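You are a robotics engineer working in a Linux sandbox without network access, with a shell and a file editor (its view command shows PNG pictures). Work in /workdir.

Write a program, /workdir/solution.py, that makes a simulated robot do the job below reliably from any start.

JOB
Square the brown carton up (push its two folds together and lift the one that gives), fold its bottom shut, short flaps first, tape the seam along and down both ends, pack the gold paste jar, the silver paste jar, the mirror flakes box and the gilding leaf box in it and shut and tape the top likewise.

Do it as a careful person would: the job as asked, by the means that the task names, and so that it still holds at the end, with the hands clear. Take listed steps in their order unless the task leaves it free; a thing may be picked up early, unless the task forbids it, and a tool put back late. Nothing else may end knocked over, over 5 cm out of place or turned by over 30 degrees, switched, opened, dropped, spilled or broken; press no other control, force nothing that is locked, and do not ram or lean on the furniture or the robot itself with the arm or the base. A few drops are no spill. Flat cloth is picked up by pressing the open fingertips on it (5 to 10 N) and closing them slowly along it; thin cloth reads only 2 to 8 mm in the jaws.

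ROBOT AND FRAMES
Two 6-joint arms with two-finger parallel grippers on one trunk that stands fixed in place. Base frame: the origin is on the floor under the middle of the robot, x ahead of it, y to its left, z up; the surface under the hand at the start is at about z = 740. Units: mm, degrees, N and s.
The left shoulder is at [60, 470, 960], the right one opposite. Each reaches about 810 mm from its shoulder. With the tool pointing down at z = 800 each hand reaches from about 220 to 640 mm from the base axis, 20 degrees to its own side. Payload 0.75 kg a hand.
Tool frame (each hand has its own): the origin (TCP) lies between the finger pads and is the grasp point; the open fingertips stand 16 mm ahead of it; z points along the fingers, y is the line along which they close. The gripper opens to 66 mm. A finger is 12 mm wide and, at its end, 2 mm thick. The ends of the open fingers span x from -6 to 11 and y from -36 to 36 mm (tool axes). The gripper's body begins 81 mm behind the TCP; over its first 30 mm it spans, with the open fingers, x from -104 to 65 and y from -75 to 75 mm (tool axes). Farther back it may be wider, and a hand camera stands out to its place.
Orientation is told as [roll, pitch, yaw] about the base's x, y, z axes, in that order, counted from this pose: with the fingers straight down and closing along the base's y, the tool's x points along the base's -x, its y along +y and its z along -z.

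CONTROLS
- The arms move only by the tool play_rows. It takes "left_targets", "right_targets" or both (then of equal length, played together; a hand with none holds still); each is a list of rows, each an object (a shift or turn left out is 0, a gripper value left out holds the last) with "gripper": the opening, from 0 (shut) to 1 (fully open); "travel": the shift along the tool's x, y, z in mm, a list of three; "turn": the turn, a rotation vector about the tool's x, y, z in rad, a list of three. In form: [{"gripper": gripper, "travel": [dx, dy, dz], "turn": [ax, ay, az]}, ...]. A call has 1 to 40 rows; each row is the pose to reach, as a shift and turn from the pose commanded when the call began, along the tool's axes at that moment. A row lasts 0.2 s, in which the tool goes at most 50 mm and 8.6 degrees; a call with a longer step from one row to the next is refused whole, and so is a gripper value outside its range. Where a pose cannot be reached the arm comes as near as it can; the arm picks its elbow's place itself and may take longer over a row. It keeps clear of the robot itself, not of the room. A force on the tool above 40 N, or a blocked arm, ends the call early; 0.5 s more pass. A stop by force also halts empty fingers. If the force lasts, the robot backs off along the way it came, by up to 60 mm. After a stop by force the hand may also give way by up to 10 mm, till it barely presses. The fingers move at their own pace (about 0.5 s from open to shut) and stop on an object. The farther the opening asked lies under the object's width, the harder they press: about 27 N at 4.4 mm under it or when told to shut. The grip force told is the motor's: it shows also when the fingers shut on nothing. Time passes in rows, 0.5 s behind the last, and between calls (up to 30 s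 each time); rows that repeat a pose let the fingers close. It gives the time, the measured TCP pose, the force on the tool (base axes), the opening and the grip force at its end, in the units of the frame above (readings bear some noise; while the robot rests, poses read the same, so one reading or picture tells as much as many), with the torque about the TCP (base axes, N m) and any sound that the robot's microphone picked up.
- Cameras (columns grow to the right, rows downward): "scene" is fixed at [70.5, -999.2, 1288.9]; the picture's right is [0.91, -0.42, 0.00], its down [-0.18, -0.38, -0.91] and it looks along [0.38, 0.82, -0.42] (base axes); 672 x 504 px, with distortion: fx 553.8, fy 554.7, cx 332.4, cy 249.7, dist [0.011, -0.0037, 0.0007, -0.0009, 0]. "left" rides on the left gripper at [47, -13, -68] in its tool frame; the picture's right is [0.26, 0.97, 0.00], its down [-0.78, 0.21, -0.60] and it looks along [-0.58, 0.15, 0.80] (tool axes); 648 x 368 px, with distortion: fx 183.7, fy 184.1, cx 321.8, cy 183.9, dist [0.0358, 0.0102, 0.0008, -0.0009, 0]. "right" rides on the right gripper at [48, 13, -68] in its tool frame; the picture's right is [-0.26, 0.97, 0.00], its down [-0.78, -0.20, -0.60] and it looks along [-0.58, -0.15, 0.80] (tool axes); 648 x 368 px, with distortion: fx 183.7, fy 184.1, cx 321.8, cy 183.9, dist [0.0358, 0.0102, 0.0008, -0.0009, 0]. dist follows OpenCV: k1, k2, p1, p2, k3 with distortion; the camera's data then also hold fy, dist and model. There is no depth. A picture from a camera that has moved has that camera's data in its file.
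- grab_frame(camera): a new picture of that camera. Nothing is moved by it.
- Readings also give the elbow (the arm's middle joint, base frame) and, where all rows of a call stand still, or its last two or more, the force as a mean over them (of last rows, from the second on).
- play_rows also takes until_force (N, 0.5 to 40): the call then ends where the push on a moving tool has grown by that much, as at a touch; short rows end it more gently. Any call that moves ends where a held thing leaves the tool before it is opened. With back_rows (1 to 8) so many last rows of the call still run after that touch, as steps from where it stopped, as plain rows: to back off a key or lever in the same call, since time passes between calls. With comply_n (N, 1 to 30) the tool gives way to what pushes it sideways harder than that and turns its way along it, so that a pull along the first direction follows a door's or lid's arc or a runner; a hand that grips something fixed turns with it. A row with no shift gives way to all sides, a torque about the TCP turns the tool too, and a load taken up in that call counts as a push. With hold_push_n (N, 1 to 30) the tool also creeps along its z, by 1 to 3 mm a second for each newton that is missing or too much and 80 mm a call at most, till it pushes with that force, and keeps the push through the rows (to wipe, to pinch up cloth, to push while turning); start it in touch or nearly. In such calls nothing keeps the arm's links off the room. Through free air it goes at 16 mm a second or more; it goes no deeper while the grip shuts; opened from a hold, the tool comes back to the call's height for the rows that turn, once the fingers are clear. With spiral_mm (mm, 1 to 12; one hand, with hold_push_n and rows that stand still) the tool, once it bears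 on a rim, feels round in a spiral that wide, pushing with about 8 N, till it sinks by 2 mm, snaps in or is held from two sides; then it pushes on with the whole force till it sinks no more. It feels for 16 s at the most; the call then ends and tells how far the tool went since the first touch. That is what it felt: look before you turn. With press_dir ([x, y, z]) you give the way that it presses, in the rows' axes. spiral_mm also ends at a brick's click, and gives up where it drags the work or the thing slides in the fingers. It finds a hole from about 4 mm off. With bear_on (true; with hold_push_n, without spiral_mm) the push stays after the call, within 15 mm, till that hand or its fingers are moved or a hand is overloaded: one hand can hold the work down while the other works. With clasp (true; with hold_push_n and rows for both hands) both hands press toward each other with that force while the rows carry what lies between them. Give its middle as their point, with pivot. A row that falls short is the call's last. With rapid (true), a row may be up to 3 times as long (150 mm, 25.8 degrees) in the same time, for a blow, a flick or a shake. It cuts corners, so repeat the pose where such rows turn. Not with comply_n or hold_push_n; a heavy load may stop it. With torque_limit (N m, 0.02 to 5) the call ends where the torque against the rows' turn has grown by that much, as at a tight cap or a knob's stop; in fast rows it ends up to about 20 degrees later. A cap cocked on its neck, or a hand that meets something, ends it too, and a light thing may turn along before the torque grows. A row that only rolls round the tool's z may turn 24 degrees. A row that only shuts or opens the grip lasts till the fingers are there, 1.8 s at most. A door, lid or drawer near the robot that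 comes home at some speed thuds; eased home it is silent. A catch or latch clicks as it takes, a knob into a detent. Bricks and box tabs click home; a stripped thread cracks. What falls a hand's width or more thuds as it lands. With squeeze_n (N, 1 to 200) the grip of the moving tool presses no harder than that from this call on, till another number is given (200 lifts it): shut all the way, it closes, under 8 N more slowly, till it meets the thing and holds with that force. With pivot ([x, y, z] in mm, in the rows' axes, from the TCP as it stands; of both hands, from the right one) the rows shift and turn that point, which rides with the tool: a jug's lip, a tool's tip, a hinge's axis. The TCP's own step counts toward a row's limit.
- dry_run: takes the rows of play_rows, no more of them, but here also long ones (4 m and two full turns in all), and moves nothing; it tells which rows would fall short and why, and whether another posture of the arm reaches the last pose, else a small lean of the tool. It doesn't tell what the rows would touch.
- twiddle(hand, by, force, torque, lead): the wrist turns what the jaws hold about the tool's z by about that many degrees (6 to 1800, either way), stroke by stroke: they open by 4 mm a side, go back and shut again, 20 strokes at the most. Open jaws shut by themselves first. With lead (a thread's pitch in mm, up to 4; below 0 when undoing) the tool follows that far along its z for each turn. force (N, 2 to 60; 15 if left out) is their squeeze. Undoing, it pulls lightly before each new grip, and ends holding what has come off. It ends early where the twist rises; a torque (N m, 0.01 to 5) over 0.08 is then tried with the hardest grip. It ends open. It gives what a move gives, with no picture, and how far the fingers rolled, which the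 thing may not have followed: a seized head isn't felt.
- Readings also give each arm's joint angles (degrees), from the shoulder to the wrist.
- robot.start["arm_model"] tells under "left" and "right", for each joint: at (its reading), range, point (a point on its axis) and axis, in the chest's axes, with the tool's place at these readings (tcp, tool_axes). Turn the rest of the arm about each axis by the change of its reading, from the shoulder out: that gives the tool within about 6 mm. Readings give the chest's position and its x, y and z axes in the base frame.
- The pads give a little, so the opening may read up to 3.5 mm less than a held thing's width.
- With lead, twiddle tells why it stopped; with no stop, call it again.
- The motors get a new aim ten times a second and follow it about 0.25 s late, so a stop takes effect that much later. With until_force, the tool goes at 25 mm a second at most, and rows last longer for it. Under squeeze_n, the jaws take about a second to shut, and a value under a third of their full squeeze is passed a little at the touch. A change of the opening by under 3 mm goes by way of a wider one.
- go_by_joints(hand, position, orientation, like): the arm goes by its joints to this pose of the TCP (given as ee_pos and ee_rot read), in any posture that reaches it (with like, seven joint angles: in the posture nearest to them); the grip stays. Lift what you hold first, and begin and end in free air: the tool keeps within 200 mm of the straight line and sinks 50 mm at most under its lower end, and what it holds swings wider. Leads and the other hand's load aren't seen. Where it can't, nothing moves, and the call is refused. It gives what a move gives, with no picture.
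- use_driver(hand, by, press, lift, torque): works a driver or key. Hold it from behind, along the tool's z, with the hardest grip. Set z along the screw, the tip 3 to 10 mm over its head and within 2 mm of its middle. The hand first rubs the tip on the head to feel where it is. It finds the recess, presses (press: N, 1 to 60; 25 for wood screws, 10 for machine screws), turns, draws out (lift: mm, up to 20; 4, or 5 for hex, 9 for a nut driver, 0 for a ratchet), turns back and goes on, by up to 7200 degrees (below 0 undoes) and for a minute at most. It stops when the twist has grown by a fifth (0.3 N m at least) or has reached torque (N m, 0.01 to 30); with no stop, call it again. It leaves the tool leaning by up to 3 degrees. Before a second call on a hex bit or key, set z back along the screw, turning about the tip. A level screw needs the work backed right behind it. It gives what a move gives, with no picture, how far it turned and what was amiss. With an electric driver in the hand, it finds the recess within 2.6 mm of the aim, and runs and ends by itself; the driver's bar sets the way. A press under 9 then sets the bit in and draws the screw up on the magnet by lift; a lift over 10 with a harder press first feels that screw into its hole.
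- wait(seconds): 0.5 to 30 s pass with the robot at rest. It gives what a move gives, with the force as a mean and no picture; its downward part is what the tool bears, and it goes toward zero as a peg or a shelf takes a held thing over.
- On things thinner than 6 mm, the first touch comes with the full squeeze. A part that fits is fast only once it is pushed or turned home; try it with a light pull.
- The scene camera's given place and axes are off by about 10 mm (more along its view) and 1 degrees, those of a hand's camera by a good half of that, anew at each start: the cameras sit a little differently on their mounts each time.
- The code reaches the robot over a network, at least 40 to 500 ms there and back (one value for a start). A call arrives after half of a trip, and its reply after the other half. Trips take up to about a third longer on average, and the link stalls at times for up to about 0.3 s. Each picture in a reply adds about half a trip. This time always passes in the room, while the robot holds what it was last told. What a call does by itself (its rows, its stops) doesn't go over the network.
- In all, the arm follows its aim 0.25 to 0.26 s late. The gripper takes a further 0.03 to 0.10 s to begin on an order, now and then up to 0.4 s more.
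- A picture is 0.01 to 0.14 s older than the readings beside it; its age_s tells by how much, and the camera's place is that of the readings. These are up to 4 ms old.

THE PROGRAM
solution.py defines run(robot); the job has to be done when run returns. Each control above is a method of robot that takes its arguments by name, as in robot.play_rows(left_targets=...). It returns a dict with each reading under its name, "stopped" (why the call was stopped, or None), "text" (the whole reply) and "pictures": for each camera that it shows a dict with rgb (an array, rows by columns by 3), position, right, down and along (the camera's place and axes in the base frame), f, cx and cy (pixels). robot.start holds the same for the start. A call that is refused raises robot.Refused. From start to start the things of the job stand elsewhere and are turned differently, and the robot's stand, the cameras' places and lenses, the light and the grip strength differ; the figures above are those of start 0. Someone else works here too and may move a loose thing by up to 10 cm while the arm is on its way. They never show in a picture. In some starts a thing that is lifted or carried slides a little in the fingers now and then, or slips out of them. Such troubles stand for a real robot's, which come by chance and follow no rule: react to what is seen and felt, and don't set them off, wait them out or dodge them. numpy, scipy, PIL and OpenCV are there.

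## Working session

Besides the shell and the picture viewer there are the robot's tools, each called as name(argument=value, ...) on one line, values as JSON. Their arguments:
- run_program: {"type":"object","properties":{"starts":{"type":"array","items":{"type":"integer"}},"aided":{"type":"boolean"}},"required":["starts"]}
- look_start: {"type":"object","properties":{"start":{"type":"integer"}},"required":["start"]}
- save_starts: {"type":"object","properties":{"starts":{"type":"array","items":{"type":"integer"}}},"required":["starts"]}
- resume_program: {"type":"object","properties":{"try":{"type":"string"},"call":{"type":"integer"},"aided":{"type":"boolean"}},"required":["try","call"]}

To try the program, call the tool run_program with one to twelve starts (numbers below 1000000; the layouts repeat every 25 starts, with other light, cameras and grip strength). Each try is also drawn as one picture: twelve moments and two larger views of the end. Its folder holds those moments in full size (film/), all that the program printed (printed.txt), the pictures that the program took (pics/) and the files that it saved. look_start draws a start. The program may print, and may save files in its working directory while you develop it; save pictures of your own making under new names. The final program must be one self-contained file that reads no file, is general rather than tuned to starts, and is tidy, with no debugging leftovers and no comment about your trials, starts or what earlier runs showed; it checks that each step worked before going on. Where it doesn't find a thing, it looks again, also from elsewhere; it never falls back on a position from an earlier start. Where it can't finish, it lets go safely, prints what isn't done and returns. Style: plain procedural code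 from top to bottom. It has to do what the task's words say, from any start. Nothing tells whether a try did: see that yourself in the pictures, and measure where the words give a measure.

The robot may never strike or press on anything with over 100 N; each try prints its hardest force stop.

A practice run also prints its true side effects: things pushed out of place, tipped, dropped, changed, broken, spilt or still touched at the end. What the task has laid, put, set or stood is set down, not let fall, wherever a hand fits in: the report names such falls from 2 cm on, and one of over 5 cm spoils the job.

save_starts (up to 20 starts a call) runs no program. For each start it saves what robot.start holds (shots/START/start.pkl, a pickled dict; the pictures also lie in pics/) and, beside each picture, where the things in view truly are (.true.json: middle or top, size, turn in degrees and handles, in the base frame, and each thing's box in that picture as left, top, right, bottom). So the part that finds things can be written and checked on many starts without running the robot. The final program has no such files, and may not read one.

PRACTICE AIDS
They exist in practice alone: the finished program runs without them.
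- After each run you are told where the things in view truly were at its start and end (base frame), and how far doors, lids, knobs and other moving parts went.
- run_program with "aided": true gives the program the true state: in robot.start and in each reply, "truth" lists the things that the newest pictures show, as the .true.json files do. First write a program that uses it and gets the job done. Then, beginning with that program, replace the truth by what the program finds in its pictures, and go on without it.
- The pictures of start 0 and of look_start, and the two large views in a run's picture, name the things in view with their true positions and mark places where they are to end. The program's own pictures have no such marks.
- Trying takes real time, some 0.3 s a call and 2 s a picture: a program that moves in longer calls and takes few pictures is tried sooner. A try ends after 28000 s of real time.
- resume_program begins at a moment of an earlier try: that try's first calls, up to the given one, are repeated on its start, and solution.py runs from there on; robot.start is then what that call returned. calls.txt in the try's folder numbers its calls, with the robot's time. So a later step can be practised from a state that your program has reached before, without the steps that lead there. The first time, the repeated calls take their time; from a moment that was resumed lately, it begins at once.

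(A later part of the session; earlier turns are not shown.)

```bash
cd /workdir/dev; cat items.py flat.py
```

```text
def zone(at, u0, u1, half):
    return block((vec(at[0], at[1], TABLE), rot(Z, at[2])), (u0 + u1) / 2 * X, ((u1 - u0) / 2, half, 1))


WORK_ZONE = [zone(WORK, -118, 118, 88), zone(WORK, -175, 190, 42)]
OPEN_CARTON = carton_boxes("upright", np.r_[WORK, 90, 0, 0, -55, -55])


def fits_in(hand, pose, boxes, gap=6):
    """Whether the open hand can come down to this pose and leave it again."""
    path = trace(hand, [pose, away(pose, 70)])
    return bool(path) and ease(path) > 2.5 and min(clearance(hand, path, boxes + [STAND]), clearance(hand, path, [TABLE_TOP], first=12)) > gap


def grasp_pose(name, at, heading, lean, side):
    R = rot(Z, heading) @ rot(X, side) @ rot(Y, -lean) @ DOWN
    return tip(vec(at[0], at[1], TABLE + max(ITEMS[name][2] - 16, 4 + 0.58 * abs(side))), R)


def grasps(name, at, boxes, packing):
    """The ways to take hold of an item, best first: hand, heading, lean and sideways lean."""
    ways = []
    for hand in (hand for hand in BOTH if stretch(hand, at) < 780):
        ahead = bearing(hand, at)
        headings = [(ahead + turn, 0) for turn in range(-140, 141, 20)] if "jar" in name else [
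            (at[2] + turn + off, off) for turn in (0, 180) for off in (0, -14, 14)]
        for (heading, off), lean, side in product(headings, (10, 18, 28) if packing else (-15, 0, 15, 30, 42, 52), (0, -10, 10, -19, 19)):
            turn = abs(wrap(heading - ahead))
            cost = abs(lean - 15) + 2 * abs(side) + 3 * abs(off) + turn / 6 + max(turn - 80, 0) / 2 + stretch(hand, at) / 10
            ways.append((cost, hand, heading, lean, side))
    return (way[1:] for way in sorted(ways) if fits_in(way[1], grasp_pose(name, at, *way[2:]), boxes))


def take_item(name, plan):
    """Pick an item up. plan gives the grasp, and whatever goes with it, for where the item is."""
    for _ in range(6):
        way, rest = plan()
        hand, before = way[0], S["items"][name]
        travel({OTHER[hand]: REST[OTHER[hand]], hand: away(grasp_pose(name, before, *way[1:]), 65)}, {hand: 1})
        find_item(name, look(hand))
        at = S["items"][name]
        turn = wrap(at[2] - before[2], 180) * ("box" in name)
        pose = grasp_pose(name, at, way[1] + turn, *way[2:])
        if steps(aim(hand), away(pose, 65), 10, 8) > 1 or not trace(hand, [pose]):
            continue
        move({hand: away(pose, 32)}, mm=15)
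        settle(hand, within=2.5)
        fit_item(name, at, look(hand))
        move({hand: pose}, mm=10)
        fit_item(name, at, look(hand))
        if tool(hand)[0][2] - pose[0][2] < 8 and -9 < jaws(hand, 0) - ITEMS[name][1] < 6:
            break
        jaws(hand, 1)
        move({hand: away(pose, 65)}, mm=20)
        find_item(name, look(hand))
    else:
        raise Trouble(f"I didn't get hold of the {name}")
    S["holds"][hand], S["held"][hand] = name, np.array([(3.5, 0, 16, ITEMS[name][0] / 2 + 2)])
    S["home"] = hand, name, S["items"].pop(name), pose
    move({hand: away(pose, 70)}, mm=20)
    return hand, rest


def let_go(hand, pose):
    """Lower the held item to this pose and open the fingers."""
    name = S["holds"][hand]
    if width(hand) < 25:
        raise Trouble(f"the {name} has slipped from the fingers")
    move({hand: pose}, mm=5)
    jaws(hand, (ITEMS[name][1] + 13) / 66)
    S["holds"][hand], S["held"][hand] = None, np.zeros((0, 4))


def parking(name, now, later):
    """The cheapest grasp and free place to put an item aside: outside the zones needed now and, if it can be, later."""
    at, boxes, found = S["items"][name], things(name), []
    for hand in BOTH:
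        way = next((way for way in grasps(name, at, boxes, False) if way[0] == hand), None)
        cells = GRID[::2, ::2][stretch(hand, GRID[::2, ::2]) < 665]
        spots = np.vstack([np.c_[cells[:, :2], bearing(hand, cells.T) + turn] for turn in (0, -25, 25, -50, 50)])
        half = 20 * ("box" in name) * np.c_[np.transpose(cs(spots[:, 2])), 0 * spots[:, 2]]
        ends = np.stack([spots - half, spots + half])
        free = ((lookup(S["room"], cell_of(ends)) > 28) & (lookup(S["clutter"], cell_of(ends)) > 65) & (plan_gap(ends, now) > 42)
                & (plan_gap(ends, boxes) > 46) & (plan_gap(ends, gun_boxes(gun_on_table(S["gun"]))) > 100)).all(0)
        cost = (np.linalg.norm(spots[:, :2] - at[:2], axis=1) + 2000 * (plan_gap(ends, later) < 42).any(0)
                + 3 * np.maximum(np.abs(stretch(hand, spots) - 450) - 120, 0) + 2 * np.abs(spots[:, 2] - bearing(hand, spots.T)))
        order = np.flatnonzero(free & bool(way))[np.argsort(cost[free & bool(way)])]
        for k in np.r_[order[:300], order[300::20]]:
            spot = spots[k]
            if fits_in(hand, grasp_pose(name, spot, spot[2], *way[2:]), boxes, 10) and (
                    cost[k] > 2000 or fits_in(hand, grasp_pose(name, spot, spot[2], 24, 0), OPEN_CARTON, 15)):
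                found.append((cost[k] + 4 * way[2] + 6 * abs(way[3]), way, spot))
                break
    return min(found, key=lambda f: f[0], default=None)


def put_aside(name, now, later):
    def plan():
        found = parking(name, now, later)
        if not found:
            raise Trouble(f"there is no room to put the {name} aside")
        _, way, to = found
        return way, (to, grasp_pose(name, to, to[2], *way[2:]))
    hand, (to, pose) = take_item(name, plan)
    travel({hand: away(pose, 70)})
    move({hand: away(pose, 18)}, mm=20)
    settle(hand, within=3)
    let_go(hand, pose)
    S["items"][name] = to
    move({hand: away(pose, 65)}, mm=20)
    find_item(name, look(hand))


def in_the_way(zones):
    return [name for name, at in S["items"].items() if plan_gap(np.vstack([item_points(name, at), at]), zones).min() < 4]


def make_room(now, later):
    """Move the items out of the zones needed now. Those that will be in the way later, or hard to pack, go too if there is
    a place where they can stay; the ones farthest from the right hand have the least choice and go first."""
    for _ in range(9):
        urgent = in_the_way(now)
        awkward = [n for n, at in S["items"].items() if n in in_the_way(later) or not any(grasps(n, at, OPEN_CARTON, True))]
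        for name in sorted(set(urgent + awkward), key=lambda n: -stretch("right", S["items"][n])):
            found = parking(name, now, later)
            if found and (name in urgent or found[0] < 2000):
                put_aside(name, now, later)
                break
        else:
            break
    if in_the_way(now):
        raise Trouble("I can't make room on the table")


def on_flat(at, u, v, z):
    return vec(at[0], at[1], TABLE) + rot(Z, at[2]) @ vec(u, v, z)


def at_fold(hand, at, u, z):
    """A fingertip set like a chisel against the flat's fold; the right jaws stay a little open to take the fold between them."""
    c, s = cs(55)
    R = rot(Z, at[2]) @ frame(vec(-SIDE[hand] * c, 0, -s), SIDE[hand] * Z)
    return tip(on_flat(at, u, 0, z), R, (3.5, -2 if hand == "left" else 7.2, 16))


def on_arc(at, angle, radius=140):
    return at_fold("right", at, 100 + radius * cs(angle)[0], BOARD + radius * cs(angle)[1])


def stand_up_path(at):
    """Poses of the right hand that pinches the squared carton's upper bottom flap and stands it at the work place."""
    start = compose(lying(*at), (vec(70 * cs(at[3])[0], -73, -102), np.eye(3)))[0]
    end, poses = on_flat(WORK, 0, -71.7, 219), []
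    for t in np.linspace(0, 1, 31):
        k = ramp(t, 0.12, 0.88)
        pitch = 18 + 72 * ramp(t, 0.12, 0.7)
        c, s = cs(pitch)
        p = start + (end - start) * k - 40 * np.sin(np.pi * k) * Y
        p[2] = TABLE + np.interp(t, [0, 0.12, 0.88, 1], [-51, 42, 42, 0]) + 219 * s + 146 * c
        poses.append((p, rot(Z, at[2] + (WORK[2] - 180 - at[2]) * k) @ frame(vec(0, c, -s), -vec(0, s, c))))
    return poses


def squaring_zone(at):
    return [zone(at, -145, 250, 125), zone(at, -240, 380, 42)]


def flat_gap(at):
    """How far the flat carton lying here is from the tape gun and the other things that have to stay put."""
    rim = np.array([on_flat(at, u, v, 0) for u in np.linspace(-100, 241, 9) for v in np.linspace(-117, 117, 7 if u in (-100, 241) else 2)])
    return min(lookup(S["clutter"], cell_of(rim)).min(), plan_gap(rim, gun_boxes(gun_on_table(S["gun"]))).min())


def can_square(at, spare):
    """Whether the flat can be squared and stood up where it lies, with this much to spare."""
    feet = np.array([on_flat(at, u, v, 0) for u in (-115, 255) for v in (-40, 40)])
    if lookup(S["room"], cell_of(feet)).min() < 10 + spare:
        return False
    moves = [("left", [at_fold("left", at, u, z) for u, z in ((-95, 2), (-150, 70), (-220, 170))]),
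             ("right", [on_arc(at, a, 150 - a / 14) for a in range(0, 141, 20)]), ("right", stand_up_path(np.r_[at[:3], 87]))]
    for hand, poses in moves:
        path = trace(hand, poses)
        if not path or ease(path) < 4 + spare / 3 or clearance(hand, path[:4], gun_boxes(gun_on_table(S["gun"])) + [STAND], 10) < 4 + spare:
            return False
    return True


def slide(start, end, lag):
    """The flat's places on its way from start to end, turning about its middle once it has gone a share lag of the way."""
    a, b, turn = on_flat(start, 70, 0, 0), on_flat(end, 70, 0, 0), np.clip(wrap(end[2] - start[2]), -125, 125)
    places = []
    for t in np.linspace(0, 1, 9):
        yaw = start[2] + turn * ramp(t, lag, 1)
        places.append(np.r_[(a + (b - a) * ramp(t, 0, 1 - lag))[:2] - 70 * vec(*cs(yaw)), yaw])
    return places


def pressing(hand, places, u, v):
    """Poses of the shut fingers that press on this spot of the flat all along its way, or None."""
    points = np.array([on_flat(at, u, v, 9) for at in places])
    lean = np.interp(stretch(hand, points).max(), [300, 520, 600, 700], [0, 15, 20, 46])
    poses = [tip(p, slant(rot(Z, bearing(hand, points[4])), 0, -lean, 0)) for p in points]
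    path = trace(hand, [up(poses[0], 60)] + poses + [up(poses[-1], 60)])
    if path and ease(path) > 3 and lookup(S["room"], cell_of(points)).min() > 20 and clearance(hand, path[1::2], [STAND], 0) > 15:
        return poses, path


def pressing_both(places):
    """The best pair of such poses for both hands, or None."""
    spots = [(u, v) for u in (-70, -20, 20, 70, 120, 170, 210) for v in (-85, 0, 85)]
    ways = {h: {s: way for s in spots for way in [pressing(h, places, *s)] if way} for h in BOTH}
    pairs = [(min(ease(a[1]), ease(b[1]), 15) + min(np.hypot(i[0] - j[0], i[1] - j[1]), 240) / 15 - abs(i[1] + j[1]) / 40, a, b)
             for i, a in ways["left"].items() for j, b in ways["right"].items() if np.hypot(i[0] - j[0], i[1] - j[1]) > 140]
    pairs.sort(key=lambda pair: -pair[0])
    return next(({"left": a[0], "right": b[0]} for _, a, b in pairs if arm_gap({"left": a[1], "right": b[1]}, 0) > 20), None)


def plan_slide():
    """The shortest slide toward a place where the flat can be squared. Turning it takes both hands; where the left
    can't reach it yet, the right brings it over without turning it."""
    def clear(places):
        return min(map(flat_gap, places)) > min(flat_gap(at), 18) - give
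    at = S["at"][:3]
    ends = [vec(x, y, yaw) for x in range(370, 480, 20) for y in range(-200, 81, 20) for yaw in (-104, -90, -78)]
    ends.sort(key=lambda e: np.linalg.norm(e[:2] - at[:2]) + 2 * abs(wrap(e[2] - at[2])) + 100 * len(in_the_way(squaring_zone(e))))
    for give in 3, 12, 25:
        for end in (e for e in ends if can_square(e, 12)):
            for places in slide(at, end, 0), slide(at, end, 0.5):
                poses = clear(places) and pressing_both(places)
                if poses:
                    return places, poses
            over = slide(at, places[4], 0)
            way = clear(places) and pressing("right", over, 98, 0)
            if way and (can_square(over[-1], 12) or pressing_both(slide(over[-1], end, 0))):
                return over, {"right": way[0]}
    raise Trouble("there is no room to square the carton")


def slide_flat(places, poses):
    make_room([zone(at, -110, 250, 125) for at in places], squaring_zone(places[-1]) + WORK_ZONE)
    before = S["at"]
    approach_carton(lambda: {**REST, **{h: up(p[0], 60) for h, p in poses.items()}}, {h: 0 for h in poses})
    if not same_place(before, S["at"]):
        return
    move({h: up(p[0], 10) for h, p in poses.items()}, mm=15)
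    move({h: p[0] for h, p in poses.items()}, mm=3, push={h: -8 * Z for h in poses})
    n = int(max(steps(a, b, 10, 4) for p in poses.values() for a, b in zip(p, p[1:]))) + 1
    play({h: solve(h, [between(a, b, (i + 1) / n) for a, b in zip(p, p[1:]) for i in range(n)]) for h, p in poses.items()})
    set_carton("lying", np.r_[places[-1], 2.2])
    move({h: up(p[-1], 15) for h, p in poses.items()}, mm=6, push={h: 0 * Z for h in poses})
    move({h: up(p[-1], 60) for h, p in poses.items()})


def raise_fold():
    """Push the two folds together, lift the right one over in an arc until the creases give, and ease it back."""
    def tips(left, right):
        return {"left": at_fold("left", at, *left), "right": at_fold("right", at, *right)}

    def arc(a, b, push):
        play({"right": solve("right", [on_arc(at, t) for t in np.linspace(a, b, abs(b - a) // 3 + 2)[1:]]), "left": [S["aim"]["left"]]}, push=push)
    wall = int(S["at"][3])
    approach_carton(lambda: {"left": at_fold("left", S["at"], -112, 70), "right": up(on_arc(S["at"], wall - 4, 155), 65)}, {"left": 0, "right": 0.16})
    at = S["at"][:3]
    u = rot(Z, at[2])[:, 0]
    move({"left": at_fold("left", at, -108, 8), "right": at_fold("right", at, 247, 14) if wall < 15 else on_arc(at, wall - 8, 156)}, mm=12)
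    settle(*BOTH)
    move({"left": at_fold("left", at, -107, 0)}, mm=2, push={"left": -3 * Z})
    low = 2 + tool("left")[0][2] - aim("left")[0][2]
    if wall < 15:
        move(tips((-107, low), (246, 8.5)), mm=2, push={"left": 0 * Z, "right": -2 * Z})
        move(tips((-96, low), (246, 8.5)), mm=3, push={"left": 2 * u})
        at = at + 5 * u
        for force, z in (10, 8.5), (18, 9), (24, 22):
            move(tips((-100, low), (240, z)), mm=1.5, push={"left": force * u - 3 * Z, "right": -force * u - 2 * (z < 9) * Z})
    else:
        move({"left": at_fold("left", at, -102, low), "right": on_arc(at, wall - 2)}, mm=4, push={"left": 0 * Z, "right": -4 * (u + Z)})
    for a, b, force in (8, 20, 18), (20, 70, 12):
        across = force * unit(on_flat(at, -100, 0, 3) - on_arc(at, b)[0])
        if wall < b:
            arc(max(a, wall), b, {"right": across, "left": -(across @ u) * u - 3 * Z})
    arc(max(70, wall), 80, {"right": -4 * u - 10 * Z, "left": 0 * Z})
    move({"left": at_fold("left", at, -150, 70)})
    move({"left": at_fold("left", at, -220, 170)})
    arc(80, 110, {"right": -9 * Z})
    arc(110, 136, {"right": u - 8 * Z})
    hold(["right"], 10)
    arc(136, 105, {"right": -5 * Z})
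    arc(105, 86, {"right": -2 * Z})
    set_carton("lying", np.r_[at + 5 * u, 87])
    move({"right": on_arc(at, 75, 185)}, mm=7, push={"right": 0 * Z})


def square_up():
    for k in range(7):
        if k:
            find_carton()
        if abs(S["at"][3] - 90) < 12:
            return
        if not can_square(S["at"], 0):
            slide_flat(*plan_slide())
        else:
            make_room(squaring_zone(S["at"]), WORK_ZONE)
            raise_fold()
    raise Trouble("the carton won't stay square")


def stand_up():
    def before():
        return tip(*stand_up_path(S["at"])[0], (0, 0, 48))
    if S["stance"] != "lying":
        return
    make_room(WORK_ZONE, [])
    approach_carton(lambda: {"left": REST["left"], "right": up(before(), 50)}, {"right": 0.9})
    poses, wall = stand_up_path(S["at"]), S["at"][3]
    move({"right": before()}, mm=20)
    move({"right": poses[0]}, mm=10)
    if not 1 < jaws("right", 0) < 9:
        jaws("right", 0.9)
        move({"right": before()})
        raise Trouble("I didn't get hold of the carton's flap")
    S["holds"]["right"] = "carton"
    try:
        play({"right": solve("right", [between(a, b, t) for a, b in zip(poses, poses[1:]) for t in (0.5, 1)])})
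    finally:
        p, R = aim("right")
        grip = np.r_[p[:2], wrap(np.degrees(np.arctan2(R[1, 0], R[0, 0])) + 140) - 140]
        set_carton("on its flaps", np.r_[on_flat(grip, 0, -71.7, 0)[:2], grip[2] + 180, wall, 0, 0, 0, 0])
        S["maybe"] = [("lying", np.r_[on_flat(grip, 0, v, 0)[:2], grip[2], wall]) for v in (100, 20, -60, -140)]
        S["holds"]["right"] = None
        jaws("right", 0.7)
    move({"right": up(poses[-1], 60)})
    find_carton()
    if S["stance"] == "lying":
        raise Trouble("the carton didn't stay standing")
```

```bash
cd /workdir/dev; cat cam.py room.py dbg2.py
```

```text
def told_camera(pic):
    U, _, V = np.linalg.svd(np.column_stack([pic["right"], pic["down"], pic["along"]]))
    return vec(*pic["position"]), U @ V


def view_of(name, pic):
    view = dict(pic, name=name, seat=told_camera(pic), arms={h: (read_joints(h), width(h)) for h in SIDE})
    if name in SIDE:
        view["seat"] = compose(inverse(read_pose(name)), view["seat"])
        view["q"], view["width"] = view["arms"].pop(name)
    return view


def camera(view):
    name = view["name"]
    seat = nudge(view["seat"], S["mount"][name])
    return compose(pose_at(name, view["q"] + S["offset"][name]), seat) if name in SIDE else seat


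def project(view, points, cam=None):
    p, R = cam or camera(view)
    c = (np.asarray(points, float) - p) @ R
    x, y = np.moveaxis(c[..., :2] / np.maximum(c[..., 2:], 1e-3), -1, 0)
    k1, k2, p1, p2 = view["dist"][:4]
    r = np.minimum(x * x + y * y, 9)
    x, y = np.clip(x, -9, 9), np.clip(y, -9, 9)
    d = 1 + k1 * r + k2 * r * r
    return np.stack([view["f"] * (x * d + 2 * p1 * x * y + p2 * (r + 2 * x * x)) + view["cx"],
                     view["fy"] * (y * d + p1 * (r + 2 * y * y) + 2 * p2 * x * y) + view["cy"]], -1)


def rays(view, pixels):
    K = np.array([[view["f"], 0, view["cx"]], [0, view["fy"], view["cy"]], [0, 0, 1]])
    xy = cv2.undistortPointsIter(np.asarray(pixels, float).reshape(-1, 1, 2), K, vec(*view["dist"]), None, None, (3, 30, 1e-5))
    return np.c_[xy[:, 0], np.ones(len(xy))] @ camera(view)[1].T


def on_level(view, pixels, z):
    d, p = rays(view, pixels), camera(view)[0]
    return p + d * ((z - p[2]) / d[:, 2:])


def in_picture(view, pixels, margin=3):
    return ((pixels > margin) & (pixels < vec(*view["rgb"].shape[1::-1]) - 1 - margin)).all(-1)


def hand_balls(hand, opening):
    """Balls (x, y, z, radius in the tool's frame) that cover the hand; the first twelve are the fingers."""
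    fingers = [(x, s * (opening / 2 + y), z, r) for x, y, z, r in ((3.5, 2, 11, 5), (2, 5, -5, 10), (-10, 12, -25, 11), (10, 12, -25, 11),
                                                                  (-16, 16, -48, 14), (16, 16, -48, 14)) for s in (-1, 1)]
    bar = [(x, y, -85, 16) for x in (-10, 10) for y in (-63, -38, -13, 13, 38, 63)]
    return np.array(fingers + bar + [(54, 13 * SIDE[hand], -82, 13), (33, 13 * SIDE[hand], -84, 9), (-92, 0, -113, 30),
                                     (-52, 0, -125, 20), (-8, 0, -120, 34), (0, 0, -155, 38), (0, 0, -200, 36)])


def arm_balls(hand, q, opening):
    pose, elbow, wrist, _ = chain(hand, q)
    balls = np.vstack([hand_balls(hand, opening), S["held"][hand]])
    t = np.arange(1, 7)[:, None] / 6
    points = np.vstack([pose[0] + balls[:, :3] @ pose[1].T, wrist + t * (elbow - wrist), elbow + t[:4] * (shoulder(hand) - elbow)])
    return S["base"][hand][0] + points @ S["base"][hand][1].T, np.r_[balls[:, 3], [36] * 10]


def box_distance(points, box):
    p, R, half = box
    d = np.abs((points - p) @ R) - half
    return np.linalg.norm(np.maximum(d, 0), axis=-1) + np.minimum(d.max(-1), 0)


def clearance(hand, path, boxes, opening=66, first=0):
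    """The least gap between the arm on this path and the boxes, leaving out the first balls."""
    balls = [arm_balls(hand, q, opening) for q in path]
    points = np.array([p[first:] for p, _ in balls])
    return min([(box_distance(points, box) - balls[0][1][first:]).min() for box in boxes] + [999])


def arm_gap(paths, opening=66):
    gaps = []
    for k in range(max(map(len, paths.values()))):
        (a, ra), (b, rb) = [arm_balls(h, paths[h][min(k, len(paths[h]) - 1)], opening) for h in SIDE]
        gaps.append((np.linalg.norm(a[:, None] - b, axis=2) - ra[:, None] - rb).min())
    return min(gaps)


def ease(path):
    """Degrees that a joint path keeps from the joints' ends, the stretched elbow and the straight wrist."""
    q = np.array(path)
    return min((q - Q_MIN).min(), (Q_MAX - q).min(), (q[:, 2].min() - 20) / 2, np.abs(q[:, 4]).min() - 6)


def trace(hand, poses, q=None):
    """The joint path through these poses, or None where the arm can't follow them."""
    path = []
    for pose in poses:
        q = joints_for(hand, pose, q)
        if q is None or (path and np.abs(q - path[-1]).max() > 25):
            return None
        path.append(q)
    return path


TABLE_TOP = (vec(500, 0, TABLE - 100), np.eye(3), vec(1000, 2000, 100))
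STAND = (vec(-120, 0, 733), np.eye(3), vec(300, 2000, 100))
BOARD, FLAP = 3.4, 72
CORNERS = np.array([(x, y, z) for x in (-1, 1) for y in (-1, 1) for z in (-1, 1)])
ITEMS = {"gold paste jar": vec(52, 52, 36), "silver paste jar": vec(52, 52, 36),
         "mirror flakes box": vec(80, 46, 34), "gilding leaf box": vec(85, 50, 28)}
ROLLER, GUN_GRIP = vec(141.5, -51, 0), vec(-56, -17, 0)


def corners(box):
    return box[0] + (CORNERS * box[2]) @ box[1].T


def block(pose, middle, half):
    return pose[0] + pose[1] @ middle, pose[1], vec(*half)


def drum(box):
    ring = [(*cs(a), z) for a in range(0, 360, 15) for z in (-1, 1)]
    return box[0] + (ring * box[2]) @ box[1].T


def panels(C, wall=90, bends=(0,) * 8):
    """The carton's walls and flaps as boxes. C's x runs along the seam and its z toward the end whose flaps are the
    first four bends: the short ones at -x and +x, then the long ones at -y and +y."""
    c, s = cs(wall)
    walls = [(-100 * X, vec(-s, -c, 0), 70, 41.6), (100 * X, vec(s, c, 0), 70, 41.6),
             (vec(70 * c, -70 * s, 0), -Y, 100, 45.5), (vec(-70 * c, 70 * s, 0), Y, 100, 45.5)]
    boxes = []
    for k, (middle, out, half, high) in enumerate(walls):
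        middle, along = middle + out * BOARD / 2, vec(out[1], -out[0], 0)
        boxes.append((middle, np.column_stack([along, out, Z]), vec(half + 1, BOARD / 2, high + 1)))
        for end, bend in (1, bends[k]), (-1, bends[k + 4]):
            R = rot(along, end * bend) @ np.column_stack([along, out, Z])
            boxes.append((middle + end * (high * Z + FLAP / 2 * R[:, 2]), R, vec(half - 3, BOARD / 2, FLAP / 2)))
    return [compose(C, box) + box[2:] for box in boxes]


def lying(x, y, yaw, wall):
    """The carton's pose as it lies on a long wall with its middle at x, y; z is toward the top flaps."""
    c, s = cs(wall)
    return compose((vec(x, y, TABLE), rot(Z, yaw)), (vec(70 * c, 0, BOARD + 70 * s), rot(X, -90)))


def item_box(name, at):
    return vec(at[0], at[1], TABLE + ITEMS[name][2] / 2), rot(Z, at[2]), ITEMS[name] / 2


def item_points(name, at, top_only=False):
    points = (drum if "jar" in name else corners)(item_box(name, at))
    return points[1::2] if top_only else points


def gun_on_table(at):
    return vec(at[0], at[1], TABLE + 29), rot(Z, at[2])


def gun_boxes(G):
    return [block(G, vec(-88, -17, 0), (65, 11, 17)), block(G, vec(36.5, 8.5, 0), (54, 54, 25)), block(G, vec(110, -40, 0), (44, 24, 29))]


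def plan_gap(points, boxes):
    """How far points are from the boxes, seen from above."""
    gaps = [np.full(points.shape[:-1], 999.0)]
    for box in boxes:
        (x, y), size, yaw = cv2.minAreaRect(corners(box)[:, :2].astype(np.float32))
        gaps.append(box_distance(points, (vec(x, y, 0), rot(Z, yaw), vec(*size, 9999) / 2)))
    return np.min(gaps, 0)


def gun_parts(G):
    return [("handle", corners(gun_boxes(G)[0])), ("roll", drum(gun_boxes(G)[1]))]


import pickle, time, sys, traceback, copy
np.set_printoptions(precision=1, suppress=True, linewidth=250)
OUT=open('out.txt','w'); TR=open('trace.txt','w'); NC=[0]; STATES={}; TRUE={}; FITS=open('fits.pkl','wb')
I=lambda v:'['+' '.join('%d'%round(x) for x in v)+']'
def P(*a): print(*a,file=OUT,flush=True); print('>>',*a,file=TR,flush=True)
def state(): return copy.deepcopy({k:v for k,v in S.items() if k not in('robot','last')})
def where():
    fs=[f for f in traceback.extract_stack() if f.name in TOP]; return '>'.join(f.name[:4] for f in fs[:-1])+''.join(f'>{f.name}:{f.lineno}' for f in fs[-1:])
TOP='survey take_item put_aside slide_flat raise_fold stand_up shut_flaps crease_short fold_short raise_long hold_short_and_fold_long take_gun put_gun_back tape_seam turn_over splay pack get_clear find_carton find bring_back lay_tape'.split()
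def gauge(p,yaw=0):
    g=S.get('gauge',(0*Z,np.eye(3))); return np.r_[g[0]+g[1]@vec(*p),yaw+turn_of(g[1])[2]]
def cpose(T):
    a=None
    for n,f in(('left wall',0),('right wall',0),('back wall',1)):
        if n in T: a=180-T[n]['now'] if f else T[n]['now']
    if a is None: return
    c,s=cs(a); A=[];B=[]
    mid={'left':vec(-100-1.7*s,0,1.7*c),'right':vec(100+1.7*s,0,-1.7*c),'front':vec(-70*c,0,-70*s-1.7),'back':vec(70*c,0,70*s+1.7)}
    for w,m in mid.items():
        n='brown carton' if w=='front' else w+' wall'
        if n in T: A.append(m);B.append(T[n]['centre'])
        for e,k in(('top',1),('bottom',-1)):
            n=f'{w} {e} flap'
            if n in T: A.append(m+Y*k*(45.5 if w in('front','back') else 41.6)); B.append(T[n]['pivot'])
    if len(A)<4: return
    A=np.array(A);B=np.array(B); R=Rot.align_vectors(B-B.mean(0),A-A.mean(0))[0].as_matrix()
    return B.mean(0)-R@A.mean(0),R,a
def ctrue():
    c=cpose(TRUE)
    if not c: return np.zeros(6)
    p,R,a=c; lie=abs(R[2,2])>.7
    g=gauge(p-lie*70*cs(a)[0]*R[:,0],np.degrees(np.arctan2(R[1,0],R[0,0])))
    return vec(g[0],g[1],g[3] if lie else wrap(g[3],180),a if lie or R[2,1]>0 else 180-a,p[2]-740,np.degrees(np.arccos(min(1,abs(R[2,2 if lie else 1])))))
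def tstr():
    T=TRUE; s='C'+I(ctrue())
    for e in('bottom','top'): s+=' '+e[0].upper()+':'+','.join(f"{T[f'{w} {e} flap']['now']:.0f}" if f'{w} {e} flap' in T else '' for w in('left','right','front','back'))
    return s
def true_at(n):
    t=TRUE.get(n); return gauge(t['centre'],t['yaw'])[[0,1,3]] if t else np.full(3,9999)
def gstr():
    t=TRUE.get('red tape gun')
    if t is None: return ''
    G0=compose(tool('right'),GUN_HELD); c=gauge(t['centre'])[:3]; hd=gauge(t['handles'][0])[:3]
    def res(x):
        R=rot(x,1)@G0[1]; hz=np.abs(R[2])@vec(*t['size'])
        return np.r_[c+R@vec(-93,-17,0)-hd,1.5*(np.degrees(np.arccos(R[2,2]))-t['tilt']),hz-np.ptp(t['foot_top_z']),.02*x]
    G=c,rot(least_squares(res,np.zeros(3)).x,1)@G0[1]; d=compose(inverse(G0),G); o,F=rim()
    return f" gun{I(d[0]+d[1]@GUN_GRIP-GUN_GRIP)}{I(turn_of(d[1]))} roller{I((G[0]+G[1]@ROLLER-o-BOARD*Z)@F)}"
def istr():
    o,F=rim(ctrue()); return ' '.join(f"{n[:3]}{I((gauge(TRUE[n]['centre'])[:3]-o)@F)}t{TRUE[n]['tilt']}" for n in ITEMS if n in TRUE and n not in S['items'])
class Spy:
    def __init__(s,r): s.r=r; s.start=r.start; s.Refused=r.Refused
    def __getattr__(s,n):
        def f(**k):
            x=getattr(s.r,n)(**k); NC[0]+=1
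            if n!='grab_frame': TRUE.clear()
            TRUE.update({t['name'].replace('brown carton ', ''): t for t in x.get('truth',[])})
            if x.get('stopped'): P(f'#{NC[0]} STOPPED',where(),x['stopped'][:160])
            if x.get('heard') and x['heard'].replace('rip','').strip(', '): P(f'#{NC[0]} heard',where(),x['heard'])
            if n=='grab_frame': cv2.imwrite(f"s{NC[0]:03d}_{k['camera']}.jpg",x['pictures'][k['camera']]['rgb'][...,::-1])
            elif len(S['aim'])==2:
                S['last']=x; t=f"#{NC[0]} {x['time_s']:.0f}s {where()} "
                for h in SIDE:
                    if h+'_targets' in k or n=='wait': t+=f"{h[0].upper()}{I(tool(h)[0])}e{I(tool(h)[0]-aim(h)[0])}F{I(x[h+'_contact_force'])}w{width(h):.1f}{'g%d'%x[h+'_grasp_force'] if 'take_gun' in t else ''} q{true_joints(h)[2]:.0f} "
                    if np.abs(true_joints(h)-S['aim'][h]).max()>12: P(f'#{NC[0]} JOINTS',where(),h,I(true_joints(h)),I(S['aim'][h]))
                print(t+tstr()+(gstr() if S['holds']['right']=='gun' else '')+' '+(istr() if 'pack' in t or 'take_item' in t or 'put_aside' in t else ''),x.get('heard') or '',file=TR,flush=True)
            return x
        return f
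def spy(name,after):
    f=globals()[name]
    def g(*a,**k):
        r=f(*a,**k); after(r,*a,**k); return r
    globals()[name]=g
SAVED={}
def dump(kind,args,views,r,true):
    for v in views:
        if 'id' not in v: v['id']=len(SAVED); SAVED[v['id']]=1; pickle.dump(('view',{k:x for k,x in v.items() if k=='rgb' or not(isinstance(x,np.ndarray) and x.size>999) and k!='balls'}),FITS)
    st=state()
    for k in('room','clutter'):
        if k in st: st[k]=np.uint8(np.minimum(st[k],255))
    pickle.dump((kind,dict(args=args,views=[v['id'] for v in views],S=st,r=r,true=true,where=where(),n=NC[0],T=dict(TRUE))),FITS); FITS.flush()
def after_cal(r,views):
    t=ctrue(); R=rot(Z,r[0][2]-t[2])
    if t.any(): S['gauge']=(vec(*r[0][:2],0)-R@vec(*t[:2],0),R)
    P('calibrated',r[0]-t[:3],round(r[1],2)); dump('cal',(),views,r,t)
def after_carton(r,stance,x,views,wide=1):
    t=ctrue(); P(f"  #{NC[0]} fit {where()} w{wide} {I(r[0])} sh{r[1]:.2f} err{r[0][:4]-t[:4] if t.any() else ''} {tstr()[tstr().index('B:'):] if len(x)>4 else ''}"); dump('carton',(stance,x,wide),views,r,t)
def after_item(r,name,at,views):
    if 'spot_item' in [f.name for f in traceback.extract_stack()]: return
    e=r[0]-true_at(name); e[2]=wrap(e[2],180)*('box' in name); P(f"  #{NC[0]} {name[:3]} {where()} {I(r[0])} moved{I(r[0]-at)} sh{r[1]:.2f} err{I(e)}"); dump('item',(name,at),views,r,true_at(name))
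def after_gun(r,at,views): P(f"  #{NC[0]} gun {I(r[0])} moved{I(r[0]-at)} sh{r[1]:.2f} err{r[0]-true_at('red tape gun')}"); dump('gun',(at,),views,r,true_at('red tape gun'))
spy('calibrate',after_cal); spy('fit_carton',after_carton); spy('fit_item',after_item); spy('fit_gun',after_gun); spy('spot_item',lambda r,n,v:after_item(r,n,r[0],v))
spy('check_gun',lambda r,*c:P(f'  #{NC[0]} slid',I(S['slid']),gstr()))
class Halt(BaseException): pass
def traced(k,name,f):
    def g():
        STATES[NC[0]]=(k,state()); pickle.dump(STATES,open('states.pkl','wb')); P(f"== #{NC[0]} {S['last']['time_s']:.0f}s {name} {tstr()}",istr() if k>7 else '')
        if k>LAST: raise Halt
        try: f()
        except Exception as e:
            P('TROUBLE',repr(e),[(f.name,f.lineno) for f in traceback.extract_tb(e.__traceback__)][1:7])
            if not RETRY: raise Halt
            raise
    return name,g
STEPS=[traced(k,*s) for k,s in enumerate(STEPS)]
run0=run
def run(robot):
    global STEPS,resync,begin
    t=time.time()
    if robot.start['time_s']>1:
        import glob,re
        c=[(f,int(n)) for f in glob.glob('/workdir/runs/0[4-9]*/out.txt')+glob.glob('/workdir/runs/1*/out.txt') for n,s in re.findall(r'== #(\d+) (\d+)s',open(f).read()) if abs(int(s)-robot.start['time_s'])<3]
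        c=[(pickle.load(open(f.replace('out.txt','states.pkl'),'rb'))[n],n,f) for f,n in sorted(c)]
        (k,st),NC[0],f=min(c,key=lambda c:sum(np.linalg.norm(fk(h,c[0][1]['aim'][h]-c[0][1]['offset'][h])[0]-robot.start[h+'_ee_pos']) for h in SIDE))
        P('resumed',f); STEPS=STEPS[k:]; r0=resync; n=[0]
        def begin(r): S.update(packed={},maybe=[],point={h:0*Z for h in SIDE}); S.update(st,robot=r,last=r.start)
        def resync(h):
            n[0]+=1
            if n[0]>2: r0(h)
    if 'experiment' in globals(): STEPS=[traced(0,'exp',experiment),traced(999,'end',None)]
    try: run0(Spy(robot))
    except Halt: print('halt')
    except Exception: P(traceback.format_exc()); print('EXC')
    if INSPECT and not any(S['holds'].values()):
        o,F=rim(); travel(REST,OPEN)
        for u,w,hd in (150,-70,145),(-160,-30,10): travel({'right':(o+F@vec(u,w,25),slant(F,0,0,hd))}); cv2.imwrite(f'end{u}.png',look('right')[0]['rgb'][...,::-1])
    P('END',tstr(),istr() if len(S.get('at',()))>4 else '',"real",round(time.time()-t),"calls",NC[0],'sim',S['last']['time_s'])
```

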